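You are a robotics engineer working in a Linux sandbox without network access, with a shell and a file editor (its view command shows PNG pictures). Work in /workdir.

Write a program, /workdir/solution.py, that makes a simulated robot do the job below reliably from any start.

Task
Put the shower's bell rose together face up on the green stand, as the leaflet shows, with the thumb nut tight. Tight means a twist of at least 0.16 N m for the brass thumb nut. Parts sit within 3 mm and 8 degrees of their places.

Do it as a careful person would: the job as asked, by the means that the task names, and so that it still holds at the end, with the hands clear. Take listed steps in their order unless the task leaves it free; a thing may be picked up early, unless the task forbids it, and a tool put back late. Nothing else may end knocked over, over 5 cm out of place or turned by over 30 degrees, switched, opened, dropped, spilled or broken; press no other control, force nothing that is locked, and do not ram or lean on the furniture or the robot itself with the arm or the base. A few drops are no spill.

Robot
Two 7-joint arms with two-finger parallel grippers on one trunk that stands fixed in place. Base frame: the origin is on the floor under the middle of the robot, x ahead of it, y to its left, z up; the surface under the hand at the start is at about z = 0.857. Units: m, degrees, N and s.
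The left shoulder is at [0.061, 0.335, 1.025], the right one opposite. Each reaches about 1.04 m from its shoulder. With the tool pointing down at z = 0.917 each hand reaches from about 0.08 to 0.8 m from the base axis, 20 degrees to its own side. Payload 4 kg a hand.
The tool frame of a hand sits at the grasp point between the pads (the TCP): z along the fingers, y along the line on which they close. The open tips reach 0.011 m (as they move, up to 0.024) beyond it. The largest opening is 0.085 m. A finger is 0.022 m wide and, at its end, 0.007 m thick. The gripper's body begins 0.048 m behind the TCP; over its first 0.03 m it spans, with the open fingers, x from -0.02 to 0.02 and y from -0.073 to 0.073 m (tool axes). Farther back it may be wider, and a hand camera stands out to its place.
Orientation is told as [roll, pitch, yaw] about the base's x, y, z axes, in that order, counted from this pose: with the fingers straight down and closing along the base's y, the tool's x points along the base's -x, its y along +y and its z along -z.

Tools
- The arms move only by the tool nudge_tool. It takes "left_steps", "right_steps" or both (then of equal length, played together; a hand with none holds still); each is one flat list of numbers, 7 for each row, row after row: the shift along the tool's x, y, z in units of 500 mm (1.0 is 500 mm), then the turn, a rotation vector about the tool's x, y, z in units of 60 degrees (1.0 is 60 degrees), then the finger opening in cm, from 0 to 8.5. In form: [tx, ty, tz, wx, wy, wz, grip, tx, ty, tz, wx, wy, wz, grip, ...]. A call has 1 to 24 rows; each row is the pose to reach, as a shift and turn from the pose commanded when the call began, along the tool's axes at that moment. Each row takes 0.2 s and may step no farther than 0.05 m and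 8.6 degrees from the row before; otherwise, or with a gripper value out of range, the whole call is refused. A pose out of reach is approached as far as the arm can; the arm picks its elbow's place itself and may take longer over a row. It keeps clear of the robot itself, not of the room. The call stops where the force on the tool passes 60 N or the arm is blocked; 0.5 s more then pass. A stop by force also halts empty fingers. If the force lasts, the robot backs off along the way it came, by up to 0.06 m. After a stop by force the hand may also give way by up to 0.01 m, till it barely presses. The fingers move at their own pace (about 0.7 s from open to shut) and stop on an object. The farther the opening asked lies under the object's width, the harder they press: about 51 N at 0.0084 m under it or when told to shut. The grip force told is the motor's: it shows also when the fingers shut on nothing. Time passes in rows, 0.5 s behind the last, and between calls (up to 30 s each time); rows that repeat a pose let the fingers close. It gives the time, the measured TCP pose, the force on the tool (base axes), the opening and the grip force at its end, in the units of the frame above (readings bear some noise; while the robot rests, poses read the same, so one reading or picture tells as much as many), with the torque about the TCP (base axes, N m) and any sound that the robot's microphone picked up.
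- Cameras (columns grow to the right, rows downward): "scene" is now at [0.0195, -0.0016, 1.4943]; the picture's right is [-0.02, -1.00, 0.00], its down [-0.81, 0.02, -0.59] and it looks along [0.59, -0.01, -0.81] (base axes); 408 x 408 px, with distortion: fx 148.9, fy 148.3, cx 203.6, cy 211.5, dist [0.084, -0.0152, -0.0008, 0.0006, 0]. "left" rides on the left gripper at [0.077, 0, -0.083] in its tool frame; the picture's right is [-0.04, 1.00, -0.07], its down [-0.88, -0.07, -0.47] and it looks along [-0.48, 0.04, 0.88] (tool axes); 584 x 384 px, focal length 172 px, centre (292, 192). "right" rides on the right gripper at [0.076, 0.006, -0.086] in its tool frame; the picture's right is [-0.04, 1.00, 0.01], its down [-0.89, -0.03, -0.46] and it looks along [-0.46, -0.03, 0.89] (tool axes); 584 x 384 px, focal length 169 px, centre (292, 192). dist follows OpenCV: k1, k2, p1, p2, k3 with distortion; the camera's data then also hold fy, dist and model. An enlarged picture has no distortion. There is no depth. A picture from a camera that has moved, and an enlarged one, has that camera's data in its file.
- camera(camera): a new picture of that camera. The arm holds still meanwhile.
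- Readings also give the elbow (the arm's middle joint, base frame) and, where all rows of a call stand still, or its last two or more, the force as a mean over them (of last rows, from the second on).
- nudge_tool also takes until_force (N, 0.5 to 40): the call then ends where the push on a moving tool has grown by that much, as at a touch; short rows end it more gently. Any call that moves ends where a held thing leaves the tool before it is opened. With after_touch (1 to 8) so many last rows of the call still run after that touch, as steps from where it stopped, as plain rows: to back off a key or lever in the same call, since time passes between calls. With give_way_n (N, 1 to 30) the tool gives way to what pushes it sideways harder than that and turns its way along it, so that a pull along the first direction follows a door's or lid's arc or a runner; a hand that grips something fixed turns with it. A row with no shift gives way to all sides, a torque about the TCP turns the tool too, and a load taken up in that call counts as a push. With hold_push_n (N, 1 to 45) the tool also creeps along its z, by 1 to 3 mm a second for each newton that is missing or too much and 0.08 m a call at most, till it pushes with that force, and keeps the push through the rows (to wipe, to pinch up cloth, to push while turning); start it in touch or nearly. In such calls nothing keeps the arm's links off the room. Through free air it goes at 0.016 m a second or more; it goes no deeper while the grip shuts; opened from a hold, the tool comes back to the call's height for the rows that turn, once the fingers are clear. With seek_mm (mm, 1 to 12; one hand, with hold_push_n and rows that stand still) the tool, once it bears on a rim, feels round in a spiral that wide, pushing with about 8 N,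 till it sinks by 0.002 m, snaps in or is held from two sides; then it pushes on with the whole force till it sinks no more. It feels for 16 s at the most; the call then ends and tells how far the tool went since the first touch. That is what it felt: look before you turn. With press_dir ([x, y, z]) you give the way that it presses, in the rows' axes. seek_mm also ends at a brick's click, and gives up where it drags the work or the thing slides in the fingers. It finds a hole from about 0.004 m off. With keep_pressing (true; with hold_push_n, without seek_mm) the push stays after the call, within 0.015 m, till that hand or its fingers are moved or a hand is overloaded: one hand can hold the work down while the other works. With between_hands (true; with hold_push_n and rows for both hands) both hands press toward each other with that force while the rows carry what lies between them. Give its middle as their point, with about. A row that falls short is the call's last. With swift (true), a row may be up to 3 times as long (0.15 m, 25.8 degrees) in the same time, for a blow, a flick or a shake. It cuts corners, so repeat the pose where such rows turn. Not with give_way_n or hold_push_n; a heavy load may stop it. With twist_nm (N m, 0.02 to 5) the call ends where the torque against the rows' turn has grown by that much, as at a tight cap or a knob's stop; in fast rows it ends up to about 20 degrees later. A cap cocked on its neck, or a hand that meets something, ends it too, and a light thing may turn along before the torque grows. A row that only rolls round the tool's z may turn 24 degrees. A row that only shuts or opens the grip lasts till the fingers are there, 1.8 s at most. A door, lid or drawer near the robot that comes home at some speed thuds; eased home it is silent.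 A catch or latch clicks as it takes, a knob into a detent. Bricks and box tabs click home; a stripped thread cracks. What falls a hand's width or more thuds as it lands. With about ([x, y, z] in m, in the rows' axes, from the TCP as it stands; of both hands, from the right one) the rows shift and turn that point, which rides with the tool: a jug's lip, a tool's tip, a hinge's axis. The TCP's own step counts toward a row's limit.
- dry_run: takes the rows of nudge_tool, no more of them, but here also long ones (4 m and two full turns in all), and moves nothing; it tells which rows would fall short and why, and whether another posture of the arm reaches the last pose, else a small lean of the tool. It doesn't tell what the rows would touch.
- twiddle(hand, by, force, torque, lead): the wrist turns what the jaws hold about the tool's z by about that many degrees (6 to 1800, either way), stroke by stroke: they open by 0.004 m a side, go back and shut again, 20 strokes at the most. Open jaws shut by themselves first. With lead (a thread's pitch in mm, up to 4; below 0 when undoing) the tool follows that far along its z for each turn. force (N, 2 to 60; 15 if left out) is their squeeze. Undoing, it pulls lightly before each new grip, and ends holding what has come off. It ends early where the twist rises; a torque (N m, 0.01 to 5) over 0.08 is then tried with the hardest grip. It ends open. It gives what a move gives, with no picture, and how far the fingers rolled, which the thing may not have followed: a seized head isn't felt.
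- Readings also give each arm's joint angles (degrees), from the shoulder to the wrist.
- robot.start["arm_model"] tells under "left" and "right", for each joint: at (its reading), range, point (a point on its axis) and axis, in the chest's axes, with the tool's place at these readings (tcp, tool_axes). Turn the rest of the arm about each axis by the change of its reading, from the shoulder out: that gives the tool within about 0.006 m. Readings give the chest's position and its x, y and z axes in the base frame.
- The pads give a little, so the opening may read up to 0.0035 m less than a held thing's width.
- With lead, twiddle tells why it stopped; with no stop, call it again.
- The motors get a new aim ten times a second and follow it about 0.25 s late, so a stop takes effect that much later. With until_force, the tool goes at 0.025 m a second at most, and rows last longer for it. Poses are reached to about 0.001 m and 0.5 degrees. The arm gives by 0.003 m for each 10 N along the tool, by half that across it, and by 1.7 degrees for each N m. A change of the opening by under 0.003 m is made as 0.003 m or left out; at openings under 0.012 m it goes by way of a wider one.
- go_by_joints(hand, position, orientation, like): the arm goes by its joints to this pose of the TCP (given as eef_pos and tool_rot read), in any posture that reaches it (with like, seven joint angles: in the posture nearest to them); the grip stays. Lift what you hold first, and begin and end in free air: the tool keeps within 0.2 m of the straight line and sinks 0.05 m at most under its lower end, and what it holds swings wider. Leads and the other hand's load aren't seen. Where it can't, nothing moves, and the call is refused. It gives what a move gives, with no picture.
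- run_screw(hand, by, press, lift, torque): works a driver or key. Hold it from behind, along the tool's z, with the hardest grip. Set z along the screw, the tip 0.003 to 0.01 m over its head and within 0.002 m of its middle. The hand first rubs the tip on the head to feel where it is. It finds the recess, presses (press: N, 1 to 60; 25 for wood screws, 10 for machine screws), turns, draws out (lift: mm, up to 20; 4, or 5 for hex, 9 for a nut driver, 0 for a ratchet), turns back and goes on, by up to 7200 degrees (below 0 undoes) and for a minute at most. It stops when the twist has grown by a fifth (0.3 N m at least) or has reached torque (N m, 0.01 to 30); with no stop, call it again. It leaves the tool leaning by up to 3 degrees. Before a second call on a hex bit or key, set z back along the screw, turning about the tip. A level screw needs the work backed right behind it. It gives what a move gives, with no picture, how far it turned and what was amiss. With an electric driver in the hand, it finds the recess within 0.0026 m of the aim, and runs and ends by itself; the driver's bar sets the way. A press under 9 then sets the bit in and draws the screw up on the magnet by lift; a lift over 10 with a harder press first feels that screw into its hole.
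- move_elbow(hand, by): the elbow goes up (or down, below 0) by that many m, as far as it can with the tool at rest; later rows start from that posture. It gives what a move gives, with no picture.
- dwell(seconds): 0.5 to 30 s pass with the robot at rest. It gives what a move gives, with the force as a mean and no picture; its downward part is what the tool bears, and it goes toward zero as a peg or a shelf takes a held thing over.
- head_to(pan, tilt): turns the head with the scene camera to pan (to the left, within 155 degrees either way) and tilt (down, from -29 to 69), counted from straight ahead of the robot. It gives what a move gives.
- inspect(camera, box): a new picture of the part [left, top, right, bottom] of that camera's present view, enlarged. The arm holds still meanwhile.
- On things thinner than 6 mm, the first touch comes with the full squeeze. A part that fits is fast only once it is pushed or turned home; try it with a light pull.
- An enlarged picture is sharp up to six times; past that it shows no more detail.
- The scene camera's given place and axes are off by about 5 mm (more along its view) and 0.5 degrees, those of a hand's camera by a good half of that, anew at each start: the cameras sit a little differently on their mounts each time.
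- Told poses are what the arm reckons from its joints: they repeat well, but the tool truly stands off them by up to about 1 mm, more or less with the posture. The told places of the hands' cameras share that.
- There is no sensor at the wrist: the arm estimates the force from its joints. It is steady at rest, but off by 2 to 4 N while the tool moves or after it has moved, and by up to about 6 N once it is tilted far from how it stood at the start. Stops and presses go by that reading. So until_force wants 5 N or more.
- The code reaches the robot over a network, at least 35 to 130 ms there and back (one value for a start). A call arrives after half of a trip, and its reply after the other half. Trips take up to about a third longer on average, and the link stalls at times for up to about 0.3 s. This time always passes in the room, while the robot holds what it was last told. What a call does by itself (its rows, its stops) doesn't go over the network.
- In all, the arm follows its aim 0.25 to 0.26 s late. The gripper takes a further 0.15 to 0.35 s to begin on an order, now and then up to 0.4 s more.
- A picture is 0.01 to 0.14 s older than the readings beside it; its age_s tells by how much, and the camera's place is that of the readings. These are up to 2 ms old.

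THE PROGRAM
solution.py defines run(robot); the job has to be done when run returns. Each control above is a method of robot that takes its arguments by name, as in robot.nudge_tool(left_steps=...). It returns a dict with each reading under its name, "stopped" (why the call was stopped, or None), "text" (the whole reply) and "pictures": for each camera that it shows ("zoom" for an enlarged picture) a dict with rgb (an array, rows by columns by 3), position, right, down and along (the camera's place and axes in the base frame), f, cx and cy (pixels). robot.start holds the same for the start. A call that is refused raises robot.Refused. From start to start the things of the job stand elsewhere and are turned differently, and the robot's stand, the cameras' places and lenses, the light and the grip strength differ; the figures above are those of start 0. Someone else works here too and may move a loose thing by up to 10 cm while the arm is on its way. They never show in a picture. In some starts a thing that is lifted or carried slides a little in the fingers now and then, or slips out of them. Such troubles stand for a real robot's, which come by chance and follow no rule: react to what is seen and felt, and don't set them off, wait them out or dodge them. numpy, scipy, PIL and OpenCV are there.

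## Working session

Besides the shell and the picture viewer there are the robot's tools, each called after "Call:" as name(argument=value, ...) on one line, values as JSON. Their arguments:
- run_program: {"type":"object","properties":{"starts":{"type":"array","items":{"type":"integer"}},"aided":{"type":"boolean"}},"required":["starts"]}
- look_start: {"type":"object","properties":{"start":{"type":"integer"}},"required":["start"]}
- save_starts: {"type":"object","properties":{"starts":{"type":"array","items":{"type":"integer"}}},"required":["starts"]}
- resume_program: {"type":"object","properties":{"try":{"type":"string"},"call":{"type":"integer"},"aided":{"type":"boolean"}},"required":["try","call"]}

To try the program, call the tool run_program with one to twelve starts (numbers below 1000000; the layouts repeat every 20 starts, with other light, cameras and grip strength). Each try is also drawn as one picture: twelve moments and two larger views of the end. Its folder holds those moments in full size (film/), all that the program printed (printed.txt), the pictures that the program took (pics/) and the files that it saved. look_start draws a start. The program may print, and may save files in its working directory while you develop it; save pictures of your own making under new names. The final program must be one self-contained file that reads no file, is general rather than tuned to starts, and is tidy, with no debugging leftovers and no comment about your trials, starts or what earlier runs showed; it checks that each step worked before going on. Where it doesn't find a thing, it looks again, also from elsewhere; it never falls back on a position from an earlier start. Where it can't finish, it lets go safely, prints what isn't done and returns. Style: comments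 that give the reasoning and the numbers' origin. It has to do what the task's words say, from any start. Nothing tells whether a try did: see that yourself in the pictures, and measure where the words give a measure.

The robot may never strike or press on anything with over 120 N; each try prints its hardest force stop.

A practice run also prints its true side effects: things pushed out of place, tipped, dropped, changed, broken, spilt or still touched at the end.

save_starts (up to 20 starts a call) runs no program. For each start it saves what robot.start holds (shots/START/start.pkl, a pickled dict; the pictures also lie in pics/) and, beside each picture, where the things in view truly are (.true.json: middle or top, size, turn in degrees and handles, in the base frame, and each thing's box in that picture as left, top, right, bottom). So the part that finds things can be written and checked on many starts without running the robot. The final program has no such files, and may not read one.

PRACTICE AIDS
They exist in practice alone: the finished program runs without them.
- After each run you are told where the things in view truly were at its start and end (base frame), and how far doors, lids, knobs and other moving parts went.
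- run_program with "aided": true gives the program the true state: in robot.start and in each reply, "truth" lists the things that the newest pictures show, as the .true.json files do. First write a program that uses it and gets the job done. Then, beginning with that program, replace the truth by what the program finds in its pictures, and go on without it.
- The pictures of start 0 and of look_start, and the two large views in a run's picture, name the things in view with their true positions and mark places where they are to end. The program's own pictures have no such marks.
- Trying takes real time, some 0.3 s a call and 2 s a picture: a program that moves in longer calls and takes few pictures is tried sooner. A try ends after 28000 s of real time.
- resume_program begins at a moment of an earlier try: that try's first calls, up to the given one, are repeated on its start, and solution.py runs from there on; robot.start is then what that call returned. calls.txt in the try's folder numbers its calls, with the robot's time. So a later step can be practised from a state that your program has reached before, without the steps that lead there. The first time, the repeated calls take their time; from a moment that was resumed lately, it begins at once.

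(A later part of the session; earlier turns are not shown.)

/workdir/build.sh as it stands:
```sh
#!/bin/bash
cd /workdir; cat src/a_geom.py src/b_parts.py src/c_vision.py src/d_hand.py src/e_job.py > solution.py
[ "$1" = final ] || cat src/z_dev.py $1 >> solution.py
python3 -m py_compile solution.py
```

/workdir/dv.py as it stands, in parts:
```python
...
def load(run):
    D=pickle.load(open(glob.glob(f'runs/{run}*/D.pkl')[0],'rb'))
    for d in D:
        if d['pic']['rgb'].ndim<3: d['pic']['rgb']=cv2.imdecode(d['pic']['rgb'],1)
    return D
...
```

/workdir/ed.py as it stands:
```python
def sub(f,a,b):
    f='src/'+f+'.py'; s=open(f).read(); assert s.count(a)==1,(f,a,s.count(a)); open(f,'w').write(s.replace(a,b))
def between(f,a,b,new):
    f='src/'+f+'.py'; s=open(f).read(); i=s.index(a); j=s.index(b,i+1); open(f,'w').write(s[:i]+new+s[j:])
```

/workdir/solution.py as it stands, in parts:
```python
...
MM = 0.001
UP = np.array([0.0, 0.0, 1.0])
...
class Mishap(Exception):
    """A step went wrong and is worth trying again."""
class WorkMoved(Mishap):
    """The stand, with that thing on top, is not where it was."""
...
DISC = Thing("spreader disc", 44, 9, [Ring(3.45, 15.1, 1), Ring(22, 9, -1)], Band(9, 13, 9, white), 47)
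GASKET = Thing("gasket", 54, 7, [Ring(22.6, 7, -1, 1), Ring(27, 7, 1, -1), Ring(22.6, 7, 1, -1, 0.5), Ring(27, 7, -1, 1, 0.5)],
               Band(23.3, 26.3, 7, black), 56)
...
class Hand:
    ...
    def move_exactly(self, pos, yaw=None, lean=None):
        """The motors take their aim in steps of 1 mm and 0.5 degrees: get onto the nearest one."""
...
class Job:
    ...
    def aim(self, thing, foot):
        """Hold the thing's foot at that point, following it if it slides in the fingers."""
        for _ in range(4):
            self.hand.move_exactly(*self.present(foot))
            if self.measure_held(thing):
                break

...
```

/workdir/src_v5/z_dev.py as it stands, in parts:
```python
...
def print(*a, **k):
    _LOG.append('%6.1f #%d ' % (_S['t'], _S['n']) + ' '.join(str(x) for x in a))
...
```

```bash
cd /workdir; sed -n 341,700p src/e_job.py
```

```text
            self.held = None
        hand.rise(self.table + CRUISE)

    # ---- righting a part that has fallen

    def pick_from_side(self, thing, pose, covered, shunned):
        """Take up a thing that lies on its side; the pads cover so much of its height, counted from its foot."""
        hand, width, bearing = self.hand, thing.width * MM, self.hand.bearing(pose.foot)
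        direction, slope = np.degrees([np.arctan2(pose.axis[1], pose.axis[0]), np.arcsin(pose.axis[2])])
        # Best is the camera on the foot's side. Over the face it has to lean out of the other hand's way.
        options = [(bearing - (bearing - direction + half) % 360, tilt) for half, tilt in ((0, -12), (180, 15))]
        yaw, tilt = min(options, key=lambda option: 9 * (abs(option[0] - bearing + 180) > 155)
                        + sum(abs(option[0] - other) < 25 for other in shunned))
        lean = np.cross(heading(direction), UP) * np.radians(max(0, slope + tilt))
        # The pads are 22 mm wide and end 5 mm under its middle.
        grip = (pose.foot + pose.axis * covered - turn(lean) @ heading(direction) * 11 * MM
                - attitude(yaw, lean)[:, 2] * (finger_reach(width) - 5 * MM))
        self.cruise_to(grip, yaw, width + 12 * MM)
        hand.move(lean=lean)
        hand.lower(grip[2] + width / 2 + 8 * MM, force=12, pace=5 * MM)
        hand.move_exactly(np.r_[grip[:2], hand.aim[2]])
        shunned.append(yaw)
        if hand.lower(grip[2]) > 4 * MM:
            raise Mishap("something is in the fingers' way")
        hand.close_on(width)
        self.held = Pose(hand.axes.T @ (pose.foot - hand.pos), hand.axes.T @ pose.axis, 1.0)

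    def free_place(self, thing):
        """The roomiest place for the thing amid those where the parts lay: that is sure to be on the board."""
        first = [self.homes[part.name][0] if part.name in self.homes else self.places[part.name] for part in PARTS]
        # The holder's radius is 21 mm; the bell on the stand counts wider, as the knuckles have to miss it.
        taken = [(self.holder, 21), (self.base, 80)] + [(self.places[part.name], part.width / 2)
                                                        for part in PARTS if part not in self.stack + [thing]]
        best = max((np.mean(three, 0) for three in combinations_with_replacement(first, 3)),
                   key=lambda place: min(apart(place, other) - radius * MM for other, radius in taken))
        return np.r_[best[:2], self.table + BOARD]

    def hand_over(self, thing, tips):
        """The left hand takes the thing from its face, with the fingertips that high over its foot.
        The right fingers close along x, so the left ones close from above and below."""
        hand, helper, width = self.hand, self.helper, thing.width * MM
        axis = hand.axes @ self.held.axis
        grip = self.held_foot() + axis * (tips + finger_reach(width))
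        self.way_back = [helper.aim.copy()]
        helper.move(grip + axis * 0.1, 180, swing(-UP, -axis), width + 14 * MM, pace=0.03)
        self.way_back.append(helper.aim.copy())
        if not helper.move_exactly(grip + axis * 25 * MM, 180, swing(-UP, -axis)):
            raise Mishap("the left hand cannot reach it")
        helper.lower(grip @ axis, pace=MM, up=axis)
        helper.close_on(width)
        hand.move(opening=width + 14 * MM, rest=3)
        if hand.gap < width + 7 * MM:
            hand.move(opening=0, rest=2)
            helper.move(opening=width + 14 * MM, rest=3)
            raise Mishap("the fingers of the two hands have caught each other")
        self.held = None
        hand.move(hand.aim[:3] - LEFT * 0.08, pace=0.01, rest=0)
        hand.move([0.4, -0.42, self.table + SURVEY], lean=UPRIGHT)

    def turn_face_up(self, thing, pose, shunned):
        """Take the thing up as it lies and hold its face out to the left hand, which puts it on the board."""
        hand, helper, width, height = self.hand, self.helper, thing.width * MM, thing.height * MM
        # Round a narrow thing the two hands' fingers cannot pass each other, so they share its rim.
        # The nut's rim begins 3.5 mm higher than the others'.
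        narrow = thing.width < 28
        covered = (height + (thing is NUT) * 3.5 * MM) / 2 - 0.5 * MM if narrow else height + 4 * MM
        overturned = pose.axis[2] < -0.7
        if overturned:
            self.pick(OVERTURNED[thing.name], flip(thing, pose), max(height - covered, 1.5 * MM), shunned)
        else:
            self.pick_from_side(thing, pose, covered, shunned)
        hand.move(np.r_[hand.aim[:2], self.table + CRUISE + 0.05], pace=0.015, rest=0)
        hand.rise(self.table + MEETING)
        hand.move([0.42, 0, self.table + MEETING], -270 if self.held.axis[0] < -0.7 else -90, UPRIGHT, rest=2)
        if overturned:      # higher, so that the level wrist, 0.1 m thick, passes over the leaflet
            self.measure_held(OVERTURNED[thing.name])
            self.held = flip(thing, self.held)
            hand.move(hand.aim[:3] + UP * 0.09, lean=swing(-UP, LEFT), rest=2)
        right_tips = (UP * finger_reach(width) - self.held.foot) @ self.held.axis + abs(self.held.axis[0]) * 11 * MM
        tips = right_tips + MM if narrow else grip_height(thing) + 2 * MM
        self.hand_over(thing, tips)

        place = self.places[thing.name] = self.free_place(thing)
        grip = place + UP * (tips + finger_reach(width))
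        helper.move(np.r_[place[:2], self.table + SURVEY], lean=UPRIGHT, pace=0.02)
        self.way_back[-1] = helper.aim.copy()
        helper.move(grip + UP * 30 * MM, lean=UPRIGHT, pace=0.02)
        helper.lower(grip[2] - 8 * MM)
        helper.move(opening=width + 10 * MM, rest=3)
        self.park_helper()

    # ---- putting in place

    def carry(self, over):
        """Bring the held thing's foot to that height beside the work, and measure the work's place anew."""
        hand = self.hand
        top = DISC if self.stack[-1] is GASKET else self.stack[-1]      # black hardly shows on the dark rim
        foot = self.held_foot()
        near = self.base + (foot - self.base) * min(1, 0.1 / max(apart(foot, self.base), MM))
        hand.move(*self.present(np.r_[near[:2], over]), pace=0.03, rest=0)      # high enough 0.1 m before the stud
        place = self.seat(top)
        for back in (37, 20, 45):
            hand.move(*self.present(np.r_[place[:2], over] - attitude(WORK_YAW)[:, 0] * back * MM), pace=0.03, rest=2)
            view = self.look_at(BELL, place + UP * (top.height - BELL.height) * MM)
            pose = track(view, top, place, 12 * MM, free="xy")
            if pose:
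                break
            moved = self.spot(top, search(hand.look(place, 0.3), top, place, 0.12)[0][1])
            place = np.r_[moved.foot[:2], place[2]] if moved else place
        else:
            raise WorkMoved("I lost sight of the stand", top)
        # Parts have 0.5 mm of play round the stud. So the bell's own rings count while they show,
        # and after that the top part only tells whether the whole has been moved.
        base = np.r_[pose.foot[:2], self.base[2]]
        bell = fit([view], BELL, base, free="xy")
        if top is not STAND and bell.quality > 0.6:
            self.base = bell.foot
        elif top is STAND or apart(base, self.base) > 1.3 * MM:
            self.base = base

    def aim(self, thing, foot):
        """Hold the thing's foot at that point, following it if it slides in the fingers."""
        for _ in range(4):
            self.hand.move_exactly(*self.present(foot))
            if self.measure_held(thing):
                break

    def insert_bell(self):
        """The hexagonal foot is hidden under the bell, so its turn is found by feel: it has about
        3 degrees of play either way, and fits once in every 60."""
        hand, top = self.hand, self.seat(STAND)
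        for yaw in WORK_YAW + np.arange(-32, 33, 4):
            hand.move_exactly(*self.present(top + UP * 1.5 * MM, yaw))
            if hand.lower(self.present(self.base - UP * MM, yaw)[0][2], force=7) < 3 * MM:
                self.measure_held(BELL)
                return self.held_foot()[2] < self.base[2] + 3 * MM
        return False

    def thread_on(self, thing):
        """Lower the thing round the stud until it is seated or the fingertips are 1.2 mm over the
        bell's rim; the stud guides it for the rest of the way. True if the stud's tip did not stop it."""
        hand = self.hand
        hand.lower(max(self.base[2] + RIM + 1.2 * MM + tip_drop(hand.axes, hand.gap),
                       self.present(self.seat(thing) - UP * MM)[0][2]))
        # The nut meets its thread 2.5 mm under the tip.
        return self.base[2] + STUD - self.held_foot()[2] > (1.3 if thing is NUT else 8) * MM

    def put(self, thing):
        hand = self.hand
        entry = UP * (STAND.seat * MM if thing is BELL else STUD)
        for miss in np.array([[0, 0, 0], [0, 0, 0], [1, 0, 0], [-1, 0, 0], [0, 1, 0], [0, -1, 0]]) * MM:
            if self.held_askew():
                raise Mishap("it lies askew in the fingers")
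            self.carry((self.base + entry)[2] + 20 * MM)
            hand.move(*self.present(self.base + entry + UP * 20 * MM), pace=0.02, rest=0)
            # The gasket clears the stud widely and has to be exact only at the rim.
            self.aim(thing, self.base + miss + (UP * RIM if thing is GASKET else entry) + UP * 7 * MM)
            if self.insert_bell() if thing is BELL else self.thread_on(thing):
                self.places[thing.name] = self.seat(thing)
                return self.run_down() if thing is NUT else self.release(thing)
        raise Mishap("it does not go into its place")

    def centre_gasket(self, axis):
        """Push a leaning gasket off the rim by closing the fingers to its width along its slope.
        Seated, it stands only 3 mm over the rim, so the fingertips pass over it once it has dropped."""
        hand, width = self.hand, (GASKET.width - 2) * MM
        pos = self.base + UP * (RIM + 4.2 * MM + finger_reach(width))
        self.cruise_to(pos, (np.degrees(np.arctan2(axis[1], axis[0])) + 120) % 180 - 210, width + 16 * MM)
        hand.move_exactly(pos + UP * 8 * MM)
        if hand.lower(pos[2]) < 2 * MM:
            hand.move(opening=width, rest=2)
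            hand.move(opening=width + 6 * MM, rest=2)

    def settle(self, thing):
        """True once the thing is seen in its seat, within the 3 mm and 8 degrees that the job allows."""
        pose = self.examine(thing, self.seat(thing))
        for _ in range(3):
            # A gasket that is caught on the rim leans by only 4 to 6 degrees, yet would hold the plate up.
            if thing is GASKET and pose and angle_between(pose.axis, UP) > 2:
                self.centre_gasket(pose.axis)
                pose = self.examine(thing, self.seat(thing))
        # Only round the stud can a part get down to its seat, so the height vouches for the place.
        return bool(pose) and abs(pose.foot[2] - self.seat(thing)[2]) < 2.8 * MM and angle_between(pose.axis, UP) < 7

    # ---- the nut

    def nut_grip(self, foot):
        return foot + UP * (grip_height(NUT) + finger_reach(NUT.width * MM))

    def surround_nut(self, foot, yaw):
        """Bring the open fingers down round the nut where it sits on the stud."""
        grip = self.nut_grip(foot)
        self.cruise_to(grip, yaw, 50 * MM)
        self.hand.move_exactly(grip + UP * 16 * MM, lean=UPRIGHT)
        if self.hand.lower(grip[2]) > 2.5 * MM:
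            raise Mishap("something is in the fingers' way")

    def run_down(self):
        """Turn the nut lightly until it meets the plate, which takes six turns of 1 mm."""
        hand, end = self.hand, self.nut_grip(self.seat(NUT))
        self.held, height = None, hand.pos[2]
        for _ in range(15):
            down = hand.twiddle(hand.aim[3] - STROKE[1], 0.06)
            height = max(end[2], height - 0.5 * MM)
            hand.move(np.r_[end[:2], height], STROKE[0], UPRIGHT, 36 * MM)
            if down:
                break

    def restart_nut(self, foot):
        """A nut that has stopped short is backed off, which rights it, and run down again."""
        self.surround_nut(foot, STROKE[1])
        self.hand.twiddle(STROKE[1] - STROKE[0], TORQUE)
        self.hand.move(yaw=STROKE[0], opening=36 * MM)
        self.run_down()

    def hold_stand(self):
        """The stand is light and would turn with the nut, so the left fingertips press it down. They
        come in at 45 degrees, which keeps the hands apart, and land 36 mm from the axis: outside the
        socket (23 mm) and inside the stand's narrow sides (45 mm), however it is turned."""
        helper = self.helper
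        bearing = helper.bearing(self.base)
        yaw, lean = bearing + 90, helper.outward(self.base, 45)         # its camera on the robot's side
        axes = attitude(yaw, lean)
        pos = self.base - heading(bearing) * 34 * MM - axes[:, 2] * finger_reach(0)
        pos[2] = self.table + STAND_FACE + tip_drop(axes, 0)
        self.way_back = [helper.aim.copy()]
        for back, up in ((0.1, 0.1), (0.03, 0.02)):
            if not helper.move(pos - axes[:, 2] * back + UP * up, yaw, lean, opening=0, pace=0.03, rest=0):
                return
            self.way_back.append(helper.aim.copy())
        if helper.move_exactly(pos + UP * 8 * MM) and helper.lower(pos[2] - 6 * MM, pace=MM) < 10 * MM:
            helper.move(rest=12, hold_push_n=22, keep_pressing=True, press_dir=(axes.T @ -UP).tolist())

    def park_helper(self):
        self.helper.adopt()
        while self.way_back:
            pose = self.way_back.pop()
            self.helper.move(pose[:3], pose[3], pose[4:], pace=0.02, rest=0)
        if self.helper.wound_up():
            self.helper.take_posture(self.helper.pos, self.helper.yaw)

    def tighten(self):
        """Tighten the nut while the other hand holds the stand. True if the torque was reached."""
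        hand = self.hand
        self.base[:2] = self.find(NUT, self.seat(NUT)).foot[:2]
        # Short strokes keep the hand's knuckles away from the other hand.
        yaw = self.helper.bearing(self.base) + 10
        self.surround_nut(self.seat(NUT), yaw)
        self.hold_stand()
        stops = 0
        for _ in range(12):
            stops = stops + 1 if hand.twiddle(40, TORQUE) else 0
            hand.move(self.nut_grip(self.seat(NUT)), yaw, UPRIGHT, 36 * MM)
            if stops == 2:      # an estimated torque counts once it repeats
                break
        return stops == 2

    # ---- the whole

    def mount(self, thing):
        shunned = []
        for _ in range(8):
            if self.hand.wound_up():
                self.hand.rise(self.lookout[2])
                self.hand.move(self.lookout, WORK_YAW, UPRIGHT)
                self.hand.take_posture(self.lookout, WORK_YAW)
            pose = self.find(thing, self.places[thing.name])
            foot = self.places[thing.name] = pose.foot
            at_seat_height = thing.name in self.homes and abs(foot[2] - self.seat(thing)[2]) < 3 * MM
            try:
                if angle_between(pose.axis, UP) > 50:
                    self.turn_face_up(thing, pose, shunned)
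                elif thing is NUT and apart(foot, self.base) < NUT.width / 2 * MM:
                    self.restart_nut(foot)      # lifting it would lift the whole rose
                elif at_seat_height and apart(foot, self.base) > (PLATE.width / 2 if thing is NUT else 8) * MM:
                    self.base[:2] = foot[:2]    # the stand was moved with the thing on it
                else:
                    self.pick(thing, pose, grip_height(thing), shunned)
                    self.put(thing)
            except Mishap as what:
                print(f"The {thing.name}: {what}.")
                self.disturbed = True
                self.park_helper()
                self.let_go(thing)
                if isinstance(what, WorkMoved):
                    self.base[:2] = self.find(what.top, self.seat(what.top)).foot[:2]
            if apart(self.places[thing.name], self.base) < 20 * MM and self.settle(thing):
                self.stack.append(thing)
                return
        raise GiveUp(f"the {thing.name} is not in its place after eight tries")

    def assemble(self):
        self.get_ready()
        self.calibrate()
        self.note_places()
        for thing in PARTS:
            self.mount(thing)
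        for _ in range(3):
            try:
                self.tight = self.tighten()
            except Mishap as what:
                print(f"The {NUT.name}: {what}.")
            self.park_helper()
            if self.tight:
                break
        if not (self.tight and self.settle(NUT)):
            raise GiveUp("the thumb nut does not get tight in its place")

    def stand_clear(self):
        """Put down whatever is held and take both hands away from the work."""
        self.park_helper()
        if self.held:
            self.let_go(PARTS[len(self.stack) - 1])
        self.hand.rise(self.table + CRUISE + 0.08)


def run(robot):
    job = Job(robot)
    try:
        job.assemble()
        print("Done: all seven parts were seen in their seats, and the thumb nut is tight.")
    except (GiveUp, Mishap, robot.Refused) as reason:
        left = [f"mounting the {thing.name}" for thing in PARTS if thing not in job.stack] + ["tightening the nut"]
        print(f"Stopped: {reason}. Not done: {', '.join(left)}.")
    try:
        job.stand_clear()
    except (Mishap, robot.Refused) as reason:
        print(f"The hands may not be clear: {reason}.")
```

```bash
cd /workdir; cat src/z_dev.py; cat lg2.sh; ls runs | tail -12; ls runs/042_start80
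```

```text
# ---- development wrapper: log and save
import pickle, traceback, builtins
np.set_printoptions(precision=4, suppress=True, linewidth=200)
_LOG = []; _D = []; _C = []; _S = dict(truth={}, t=0, n=0, tag='', first={}, ev=[])
def print(*a, **k):
    _LOG.append('%6.1f #%d ' % (_S['t'], _S['n']) + ' '.join(str(x) for x in a))
def _short(x):
    if isinstance(x, Thing): return x.name
    if isinstance(x, Pose): return 'Pose(%s ax%s q%.2f)' % ((x.foot / MM).round(1), np.degrees(x.axis[:2]).round(1), x.quality) + (' z%.2f' % x.axis[2] if x.axis[2] < 0.7 else '')
    if isinstance(x, np.ndarray): return str((x / MM).round(1)) if x.size < 8 else 'arr'
    if isinstance(x, View): return 'v%d' % x.idx
    if isinstance(x, (list, tuple)): return '[' + ','.join(_short(y) for y in x[:2]) + ']'
    if isinstance(x, float): return '%.3f' % x
    return str(x)[:30]
class _Robot:
    def __init__(s, r): s.r = r; s.start = r.start; s.Refused = r.Refused
    def __getattr__(s, name):
        def call(**kw):
            r = getattr(s.r, name)(**kw); _S['n'] += 1; _S['t'] = r.get('t', _S['t'])
            _C.append((_S['n'], name, _S['t'], _S['tag'], r.get('right_eef_pos'), r.get('right_tool_rot'), r.get('right_finger_gap'), r.get('right_force'), r.get('right_torque'), r.get('right_joint angles'), r.get('stopped'), r.get('left_eef_pos'), r.get('left_force'), r.get('left_joint angles'), r.get('fingers rolled'), r.get('left_finger_gap')))
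            if name == 'inspect':
                _S['last'] = r
                for t in r.get('truth', []):
                    if 'foot_top_z' in t and any(t['name'].endswith(T) for T in ('stand','bell','limiter','screen','disc','gasket','plate','nut','board')):
                        _S['truth'][t['name']] = t
            elif r.get('stopped') or 'out of reach' in r['text'] or 'sound' in r['text']:
                extra = [l for l in r['text'].split('\n') if not l.startswith(('stops so far', 'fingers rolled', 'strokes', 't:', 'left_', 'right_', 'chest', 'head pan', 'right joints', 'left joints'))]
                if 'as much as was asked' not in str(r.get('stopped')) or len(extra) > 1: print('!!', name, r.get('fingers rolled', ''), extra, r.get('right_eef_pos'))
            return r
        return call
_look = Hand.look
def look(self, point, size):
    v = _look(self, point, size); v.idx = len(_D); r = _S['last']
    _D.append(dict(pic=r['pictures']['zoom'], p=self.pos.copy(), R=self.axes.copy(), err=self.error.copy(), truth=r.get('truth'), point=point, size=size, tag=_S['tag'], gap=self.gap, n=_S['n']))
    return v
Hand.look = look
def _true(thing):
    for t in _S['last'].get('truth') or []:
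        if t['name'].endswith(thing.name.replace('stud', 'bell')) and 'foot_top_z' in t:
            return 'TRUE %s z%s yaw%d tilt%d' % ([round(c * 1000) for c in t['centre'][:2]], [round(c * 1000) for c in t['foot_top_z']], t['yaw'], t['tilt'])
    return ''
def _wrap(owner, name, enter=False):
    f = owner[name] if isinstance(owner, dict) else getattr(owner, name)
    def g(*a, **k):
        args = [x for x in a if not isinstance(x, (Job, Hand))]; th = next((x for x in a if isinstance(x, Thing)), None)
        old = _S['tag']
        if enter: _S['tag'] = old + '/' + name + (':' + th.name.split()[-1] if th else ''); print('>>', _S['tag'], 'joints', a[0].hand.joints.round(0))
        try: r = f(*a, **k)
        finally: _S['tag'] = old
        if _S.get('quiet'): pass
        elif name == 'search': print('      search', _short(args[0]), th.name, 'r', round(args[3] / MM), [(round(s, 2), _short(p)) for s, p in r[:2]])
        elif name == 'track': print('      rec', _short(args[0]), th.name.split()[-1], _short(r), _true(th))
        else: print('<<', name, th.name if th else '', _short(r), 'gap %.1f' % (a[0].hand.gap / MM) if isinstance(a[0], Job) else '', _short(a[0].held) if name == 'measure_held' else '', 'foot %.1f' % ((a[0].held_foot() - a[0].base)[2] / MM) if name == 'thread_on' else '')
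        return r
    if isinstance(owner, dict): owner[name] = g
    else: setattr(owner, name, g)
_rl = recognise
def recognise(view, thing, *a):
    _S['quiet'] = True
    try: r = _rl(view, thing, *a)
    finally: _S['quiet'] = False
    print('      rec', _short(view[-1]), thing.name.split()[-1], _short(r), _true(thing), 'seated %s' % ((r.foot - _S['job'].seat(thing)) / MM).round(1) if r and 'settle' in _S['tag'] else ''); return r
_rs = recognise_on_side
def recognise_on_side(view, thing, *a):
    _S['quiet'] = True
    try: r = _rs(view, thing, *a)
    finally: _S['quiet'] = False
    print('      side', [v.idx for v in view], thing.name.split()[-1], _short(r), _true(thing)); return r
_nc = newcomers
def newcomers(*a):
    r = _nc(*a); print('      newcomers', [_short(p) for p in r]); return r
_init = Job.__init__
def _i(self, robot): _S['job'] = self; _init(self, robot)
Job.__init__ = _i
for _n in ('search', 'track', 'fit_camera'): _wrap(globals(), _n)
for _n in ('find', 'pick', 'measure_held', 'carry', 'put', 'settle', 'tighten', 'run_down', 'restart_nut', 'hold_stand', 'pry_off_gasket', 'choose_grasp', 'calibrate', 'note_places', 'let_go', 'centre_gasket', 'insert_bell', 'thread_on', 'examine_all_round', 'hand_over', 'put_back', 'pick_from_side', 'turn_face_up', 'free_place', 'overview'):
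    if hasattr(Job, _n): _wrap(Job, _n, True)
_run = run
def run(robot):
    try: _run(_Robot(robot))
    except BaseException: print(traceback.format_exc())
    open('log.txt', 'w').write('\n'.join(_LOG) + '\n')
    for d in _D: d['pic'] = dict(d['pic'], rgb=cv2.imencode('.png', d['pic']['rgb'])[1])
    pickle.dump(_D, open('D.pkl', 'wb')); pickle.dump(_C, open('C.pkl', 'wb'))
    builtins.print('\n'.join(l[:160] for l in _LOG if ' The ' in l or 'Not done' in l or 'Done' in l).replace(': all seven parts were seen in their seats, and the thumb nut is tight', '')[-500:], _LOG[-1][-300:] if 'Traceback' in _LOG[-1] else '')
#!/bin/bash
for d in runs/$1_*; do echo == $d; grep -h "MESS\| The \|!!\|Done\|Not done\|Trace$2" $d/log.txt | grep -v 'twiddle' | sed 's/gap.*//; s/hand out of reach, approached as far as the arm can//; s/(1 is at the shoulder)//; s/nudge_tool//' | cut -c1-130 | head -${3:-30}; done
041_start48
041_start54
041_start56
041_start59
042_start76
042_start77
042_start78
042_start79
042_start80
042_start81
042_start82
042_start83
C.pkl
D.pkl
calls.txt
film
film.png
log.txt
pics
printed.txt
solution.py
```

```bash
cd /workdir; grep -n "stand\|>> /tighten\|/find:nut\|settle\b" runs/042_start80/log.txt | grep -v search | cut -c1-170 | head -60; grep -n "rec .* bell\|rec .* nut" runs/042_start80/log.txt | cut -c1-150 | head -40
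```

```text
2:  14.1 #6 >> /calibrate/find:stand joints [ 41.  16.   7.  61.  -2. 103. 125.]
4:  15.2 #9       rec v1 stand Pose([ 470.6 -172.7  885.7] ax[0. 0.] q1.00)  
5:  17.5 #11       rec v2 stand Pose([ 471.7 -171.9  885.4] ax[0. 0.] q1.00)  
6:  23.3 #16       rec v4 stand Pose([ 468.7 -174.   886. ] ax[0. 0.] q1.00)  
7:  23.3 #16 << find stand Pose([ 468.7 -174.   886. ] ax[0. 0.] q1.00) gap 85.1  
16:  55.6 #39       rec v12 stand Pose([ 469.4 -171.9  889.1] ax[0. 0.] q1.00)  
66:  84.0 #63       rec v22 stand Pose([ 469.5 -171.9  888.9] ax[0. 0.] q1.00) 
79: 138.2 #109 >> /settle:bell joints [31. 22. 14. 96. -6. 62. 82.]
81: 141.9 #114 << settle bell True gap 85.1  
111: 174.9 #141 >> /settle:limiter joints [31. 21. 13. 94. -5. 66. 74.]
113: 178.6 #146 << settle flow limiter True gap 85.1  
143: 217.0 #176 >> /settle:screen joints [30. 21. 13. 94. -5. 66. 74.]
145: 221.2 #181 << settle grit screen True gap 85.1  
175: 258.4 #208 >> /settle:disc joints [29. 21. 10. 94. -4. 65. 72.]
177: 262.1 #213 << settle spreader disc True gap 85.1  
212: 295.4 #240 >> /settle:gasket joints [23. 24.  6. 90. -4. 67. 74.]
214: 299.7 #245 << settle gasket True gap 85.1  
244: 334.1 #271 >> /settle:plate joints [25. 21.  5. 94. -2. 65. 71.]
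246: 337.8 #276 << settle nozzle plate True gap 85.1  
247: 337.8 #276 >> /find:nut joints [24. 20.  4. 91. -1. 69. 70.]
275: 562.2 #335 >> /settle:nut joints [ -4.  26. -36.  92.  16.  68. 109.]
277: 567.6 #341 << settle thumb nut True gap 85.1  
278: 567.6 #341 >> /tighten joints [  4.  22. -24.  90.   9.  70.  60.]
279: 567.6 #341 >> /tighten/find:nut joints [  4.  22. -24.  90.   9.  70.  60.]
282: 576.4 #348 >> /tighten/hold_stand joints [ -3.  25. -35.  92.  15.  68. 103.]
283: 591.8 #354 << hold_stand  None gap 50.6  
287: 639.8 #364 >> /settle:nut joints [ -3.  25. -35.  92.  15.  68. 103.]
289: 645.3 #370 << settle thumb nut True gap 85.1  
51:  70.3 #52       rec v19 bell Pose([492.9  -0.7 863.4] ax[-0.4  0.3] q0.97)  
57:  73.9 #55       rec v20 bell Pose([492.3  -0.  863.5] ax[-0.1  0. ] q0.98) 
60:  80.8 #60       rec v21 bell Pose([492.4  -0.  888.5] ax[-0.4 -0. ] q0.92) 
70:  86.0 #66       rec v23 bell Pose([ 469.7 -171.9  895.9] ax[-0.4 -0.1] q0.89) 
75: 134.4 #107       rec v24 bell Pose([ 469.3 -171.4  877.5] ax[-0.5 -0.1] q0.86) 
80: 141.9 #114       rec v26 bell Pose([ 470.2 -172.4  877.2] ax[-0.7  0.7] q0.92)  seated [ 0.6 -0.5 -0.1]
98: 163.6 #132       rec v32 bell Pose([ 469.5 -171.8  877.3] ax[0. 0.] q0.90) 
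248: 341.9 #280       rec v76 nut Pose([391.8  61.1 861.9] ax[-0.2  0.3] q1.00)  
254: 347.1 #284       rec v78 nut Pose([391.4  61.5 862.3] ax[-0.1 -0. ] q0.99) 
257: 354.0 #289       rec v79 nut Pose([391.3  61.7 887.8] ax[0.2 0.1] q0.94) 
267: 359.8 #295       rec v81 nut Pose([ 469.3 -171.7  963.8] ax[0.2 0.2] q0.86) 
276: 567.6 #341       rec v83 nut Pose([ 469.3 -171.8  948.3] ax[-0.1  0.3] q0.93)  seated [-0.1 -0.  -1. ]
280: 570.6 #345       rec v85 nut Pose([ 469.  -171.1  949.5] ax[-0.6 -0.5] q0.93)  
288: 645.3 #370       rec v87 nut Pose([ 464.8 -168.1  948.5] ax[-2.   1.6] q0.77)  seated [-4.2  3.  -0.8]
```

View /workdir/runs/042_start80/film.png

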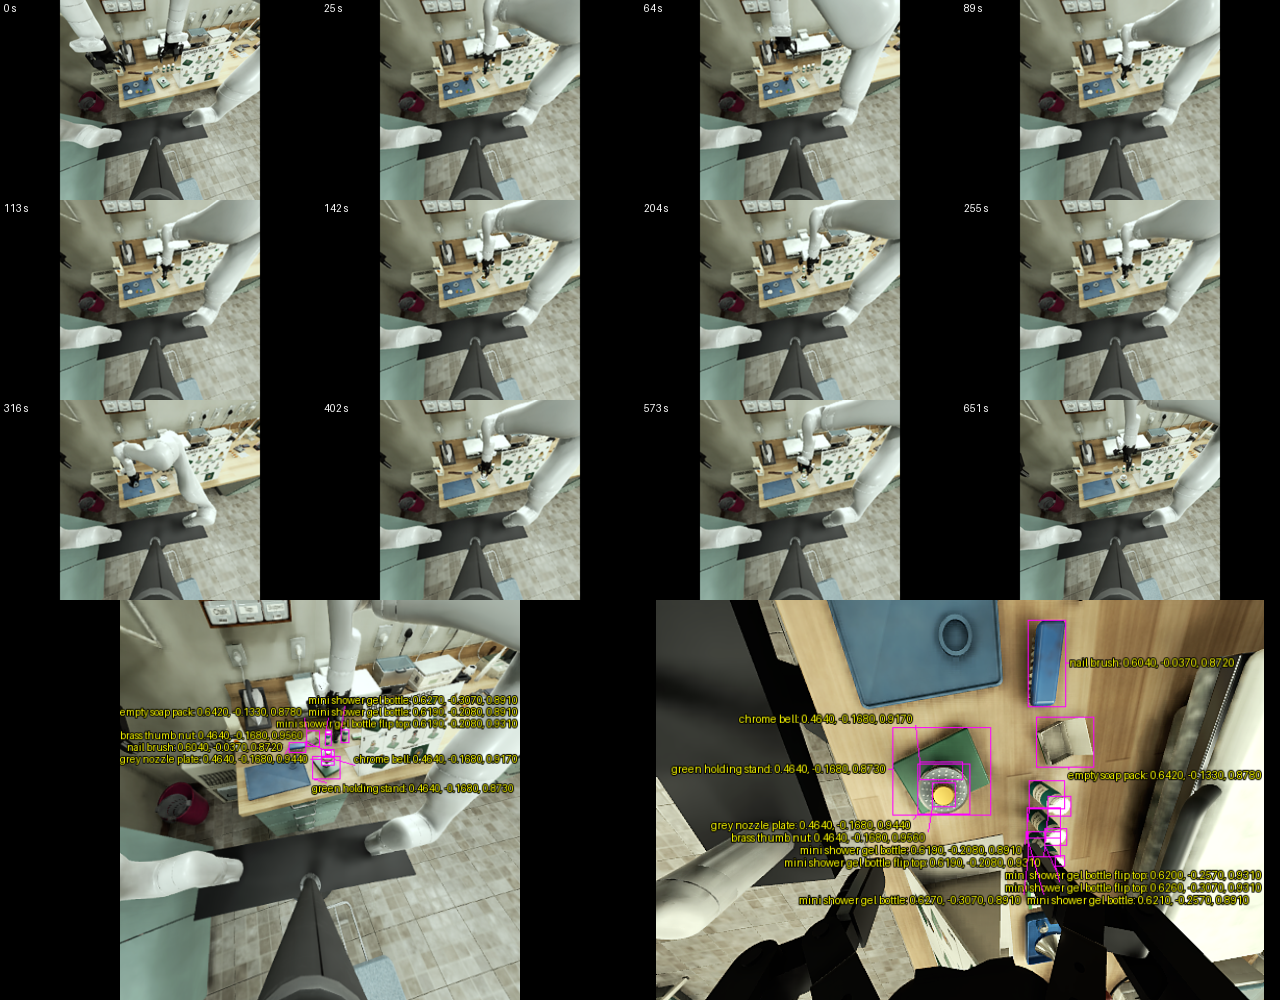

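```bash
cd /workdir; cat cl.py; python3 - <<'E'
import pickle,numpy as np
C=pickle.load(open('runs/042_start80/C.pkl','rb'))
for c in C:
    if 344<=c[0]<=366 and c[1]!='inspect':
        print(c[0],c[1],c[2],'R',c[4],c[5],'F',c[7],'T',c[8],'|L',c[11],c[12],c[14],(c[10] or '')[:70])
E
sed -n 278,292p runs/042_start80/log.txt | cut -c1-250
```

```text
import pickle,sys,glob,numpy as np
C=pickle.load(open(glob.glob(f'runs/{sys.argv[1]}*/C.pkl')[0],'rb'))
a,b=int(sys.argv[2]),int(sys.argv[3])
for c in C:
    if a<=c[0]<=b and c[1]!='inspect': print(c[0],c[1][:7],c[2],c[3][-16:],[round(x*1000,1) for x in c[4]],c[5],round(c[6]*1000,1),'F',c[7],'T',c[8],str(c[10])[:40] if c[10] else '')
344 nudge_tool 570.6 R [0.4692, -0.1718, 0.9965] [0.0, 0.1, -90.2] F [-2.5, -2.0, 0.2] T [0.23, -0.46, 0.14] |L [0.3596, 0.3997, 1.1901] [-0.4, 1.8, -0.6] None 
346 nudge_tool 573.1 R [0.469, -0.1716, 0.9974] [0.0, -0.1, -41.4] F [-1.6, -1.0, 1.5] T [0.03, -0.24, 0.11] |L [0.3597, 0.3996, 1.19] [-1.2, 1.7, -1.1] None 
347 nudge_tool 574.1 R [0.469, -0.1716, 0.9952] [0.0, -0.1, -41.5] F [-2.5, -1.2, 0.4] T [0.09, -0.33, 0.18] |L [0.3597, 0.3996, 1.19] [-1.2, 1.9, -1.0] None 
348 nudge_tool 576.4 R [0.4694, -0.1718, 0.9796] [-0.1, 0.0, -41.5] F [-2.5, -1.5, 1.0] T [0.3, -0.41, 0.2] |L [0.3597, 0.3996, 1.19] [-1.2, 1.9, -1.1] None 
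349 nudge_tool 580.5 R [0.4692, -0.1718, 0.9792] [0.0, -0.1, -41.5] F [-3.4, -2.5, 0.7] T [0.41, -0.61, 0.15] |L [0.3917, -0.0764, 1.0702] [-1.9, 3.8, 0.4] None 
350 nudge_tool 582.1 R [0.4692, -0.1717, 0.9792] [0.0, -0.1, -41.4] F [-2.1, 1.6, -0.6] T [-0.18, -0.43, 0.17] |L [0.4234, -0.115, 0.9404] [-2.5, 0.9, 0.9] None 
351 nudge_tool 583.2 R [0.4692, -0.1716, 0.9793] [0.0, -0.1, -41.5] F [-2.0, 1.7, -0.3] T [-0.19, -0.4, 0.17] |L [0.4367, -0.1313, 0.9072] [0.6, 2.2, 1.1] None 
352 nudge_tool 587.0 R [0.4692, -0.1716, 0.9793] [0.0, -0.1, -41.5] F [-2.2, 1.5, -0.3] T [-0.17, -0.44, 0.18] |L [0.437, -0.1312, 0.8977] [0.3, 1.8, 1.8] None stopped in row 15 (left hand): the force on the tool changed by as muc
353 nudge_tool 588.7 R [0.4691, -0.1715, 0.9793] [0.0, -0.1, -41.5] F [-2.2, 1.3, -0.5] T [-0.15, -0.44, 0.17] |L [0.437, -0.131, 0.8977] [-1.4, 2.1, 2.1] None stopped in row 5 (left hand): the force on the tool changed by as much
354 nudge_tool 591.8 R [0.4688, -0.1713, 0.9795] [0.0, -0.1, -41.5] F [-2.1, 1.4, -0.3] T [-0.15, -0.42, 0.16] |L [0.4383, -0.1333, 0.8975] [-5.2, 7.4, 23.0] None 
355 twiddle 599.4 R [0.47, -0.1715, 0.9794] [0.0, 0.1, -81.4] F [-1.8, -1.1, -0.4] T [0.16, -0.32, 0.13] |L [0.4385, -0.1335, 0.8975] [-4.7, 7.2, 22.1] 40.0 
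356 nudge_tool 601.3 R [0.4692, -0.1719, 0.9792] [-0.2, -0.2, -41.1] F [-1.9, -1.0, -0.2] T [0.19, -0.26, 0.06] |L [0.4385, -0.1335, 0.8975] [-4.6, 7.1, 22.0] None 
357 twiddle 615.8 R [0.4691, -0.1717, 0.9796] [0.6, -0.3, -51.5] F [-5.3, -2.0, -0.9] T [0.25, -0.72, 0.16] |L [0.4388, -0.1342, 0.8973] [-4.4, 6.2, 22.0] 28.0 the twist at the wrist rose to the torque asked for
358 nudge_tool 617.0 R [0.4687, -0.1716, 0.9788] [-0.1, -0.1, -40.9] F [-1.8, -3.1, 1.0] T [0.32, -0.31, 0.02] |L [0.4388, -0.1342, 0.8973] [-4.3, 6.3, 21.8] None 
359 twiddle 629.2 R [0.4689, -0.1715, 0.9793] [0.1, -0.4, -51.9] F [-3.8, -2.6, 0.8] T [0.35, -0.56, 0.02] |L [0.4389, -0.1343, 0.8973] [-4.2, 6.1, 21.8] 2.0 the twist at the wrist rose to the torque asked for
360 nudge_tool 630.3 R [0.4691, -0.1709, 0.9791] [-0.1, -0.1, -41.4] F [-4.0, -1.8, -0.5] T [0.21, -0.65, 0.14] |L [0.4389, -0.1343, 0.8973] [-4.2, 6.1, 21.8] None 
361 nudge_tool 631.6 R [0.4693, -0.1709, 0.9789] [-0.2, 0.0, -41.5] F [-4.1, -0.5, -0.9] T [-0.06, -0.62, 0.14] |L [0.4229, -0.1133, 0.9234] [-1.6, 1.3, -0.7] None 
362 nudge_tool 633.6 R [0.4694, -0.1709, 0.979] [-0.2, 0.0, -41.5] F [-2.8, -0.8, -1.3] T [0.05, -0.4, 0.2] |L [0.394, -0.078, 1.0547] [-1.4, 3.0, 0.1] None 
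363 nudge_tool 638.5 R [0.4693, -0.171, 0.9789] [-0.2, 0.0, -41.5] F [-2.7, -1.5, -0.7] T [0.12, -0.42, 0.03] |L [0.3663, 0.3383, 1.17] [-1.7, -0.1, -0.3] None 
364 nudge_tool 639.8 R [0.4694, -0.171, 0.9789] [-0.2, 0.0, -41.5] F [-2.5, -1.8, -0.3] T [0.22, -0.35, 0.01] |L [0.3628, 0.3952, 1.1857] [-2.1, 0.8, -1.2] None 
365 nudge_tool 640.6 R [0.4688, -0.171, 0.9967] [-0.1, 0.0, -41.5] F [-1.4, -0.7, -1.1] T [0.13, -0.24, 0.01] |L [0.3627, 0.3949, 1.1858] [-2.1, 0.8, -1.2] None 
366 nudge_tool 642.6 R [0.424, -0.1713, 0.9962] [-0.2, -0.1, -90.3] F [-3.5, -1.6, -0.8] T [0.4, -0.49, 0.05] |L [0.3627, 0.3949, 1.1858] [-1.7, 0.3, -1.1] None 
 567.6 #341 >> /tighten joints [  4.  22. -24.  90.   9.  70.  60.]
 567.6 #341 >> /tighten/find:nut joints [  4.  22. -24.  90.   9.  70.  60.]
 570.6 #345       rec v85 nut Pose([ 469.  -171.1  949.5] ax[-0.6 -0.5] q0.93)  
 570.6 #345 << find thumb nut Pose([ 469.  -171.1  949.5] ax[-0.6 -0.5] q0.93) gap 85.1  
 576.4 #348 >> /tighten/hold_stand joints [ -3.  25. -35.  92.  15.  68. 103.]
 591.8 #354 << hold_stand  None gap 50.6  
 615.8 #357 !! twiddle 28.0 ['stopped: the twist at the wrist rose to the torque asked for'] [0.4691, -0.1717, 0.9796]
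 629.2 #359 !! twiddle 2.0 ['stopped: the twist at the wrist rose to the torque asked for'] [0.4689, -0.1715, 0.9793]
 630.3 #360 << tighten  True gap 35.2  
 639.8 #364 >> /settle:nut joints [ -3.  25. -35.  92.  15.  68. 103.]
 645.3 #370       rec v87 nut Pose([ 464.8 -168.1  948.5] ax[-2.   1.6] q0.77)  seated [-4.2  3.  -0.8]
 645.3 #370 << settle thumb nut True gap 85.1  
 645.3 #370 Done: all seven parts were seen in their seats, and the thumb nut is tight.
```

```bash
cd /workdir; for d in runs/03[5-9]_* runs/04[0-2]_*; do l=$(grep "rec .* nut.*seated" $d/log.txt 2>/dev/null| tail -1 | sed 's/.*ax/ax/' | sed 's/TRUE.*seated/seated/'); [ -n "$l" ] && echo $d $l; done
```

```text
runs/037_start64 ax[-14.9 -7.1] q0.51) seated [ 5.5 6.2 -4.6]
runs/039_start65 ax[ 9.1 14.5] q0.53) seated [-6.6 7.8 4.8]
runs/041_start41 ax[0.5 0. ] q0.89) seated [-1.4 1.9 -0.6]
runs/041_start48 ax[0.1 0.2] q0.86) seated [-0.5 0.3 -1. ]
runs/041_start54 ax[ 0.2 -0.3] q0.95) seated [ 0.2 -0.6 -0.8]
runs/041_start56 ax[-0.7 0.8] q0.87) seated [-0.3 -0. -0.9]
runs/042_start76 ax[ 0.4 -0.6] q0.93) seated [-0.3 -0.3 -0.7]
runs/042_start77 ax[-1. 0.1] q0.86) seated [ 0.1 0. -0.5]
runs/042_start78 ax[-0.3 0.2] q0.87) seated [ 0.5 -0. -1.1]
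runs/042_start79 ax[ 0. -0.3] q0.90) seated [ 0. -0.8 -0.7]
runs/042_start80 ax[-2. 1.6] q0.77) seated [-4.2 3. -0.8]
runs/042_start81 ax[ 0.5 -0.4] q0.95) seated [ 0.2 -0. -1. ]
runs/042_start82 ax[ 0.3 -0.4] q0.93) seated [ 0.1 -0.2 -0.9]
runs/042_start83 ax[-0.6 0.3] q0.91) seated [ 0.3 -1. -1.3]
```

```bash
cd /workdir; cat > e19.py <<'E'
from ed import *
sub('e_job','''            self.way_back.append(helper.aim.copy())
        if helper.move_exactly(pos + UP * 8 * MM) and''','''            self.way_back.append(helper.aim.copy())
        # The push leaves the arm's aim up to 15 mm deep; a way back that began at a slant would drag the stand.
        self.way_back.append(np.r_[pos + UP * 22 * MM, yaw, lean])
        if helper.move_exactly(pos + UP * 8 * MM) and''')
E
PYTHONPATH=. python3 e19.py
cat > src/x_paths.py <<'E'

# ---- practice add-on: run the rarely used recovery paths
_once = set()
_carry, _put, _rd = Job.carry, Job.put, Job.run_down
def carry(self, over):
    if len(self.stack) in (1, 3, 6) and len(self.stack) not in _once:
        _once.add(len(self.stack)); print('MESS base shifted')
        self.base = self.base + np.array([-0.07, 0.07, 0])
        raise WorkMoved('test', DISC if self.stack[-1] is GASKET else self.stack[-1])
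    return _carry(self, over)
def put(self, thing):
    if thing is GASKET and 'g' not in _once:
        _once.add('g'); print('MESS gasket put back'); self.carry(self.base[2] + 0.1); raise Mishap('test')
    return _put(self, thing)
def run_down(self):
    if 'n' in _once: return _rd(self)
    _once.add('n'); print('MESS nut stops short')
    tw, k = self.hand.twiddle, [0]
    def t(*a): k[0] += 1; return tw(*a) or k[0] >= 2
    self.hand.twiddle = t
    try: return _rd(self)
    finally: del self.hand.twiddle
Job.carry, Job.put, Job.run_down = carry, put, run_down
E
./build.sh src/x_paths.py; tail -30 solution.py | head -8
```

```text
def run(robot):
    try: _run(_Robot(robot))
    except BaseException: print(traceback.format_exc())
    open('log.txt', 'w').write('\n'.join(_LOG) + '\n')
    for d in _D: d['pic'] = dict(d['pic'], rgb=cv2.imencode('.png', d['pic']['rgb'])[1])
    pickle.dump(_D, open('D.pkl', 'wb')); pickle.dump(_C, open('C.pkl', 'wb'))
    builtins.print('\n'.join(l[:160] for l in _LOG if ' The ' in l or 'Not done' in l or 'Done' in l).replace(': all seven parts were seen in their seats, and the thumb nut is tight', '')[-500:], _LOG[-1][-300:] if 'Traceback' in _LOG[-1] else '')
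```

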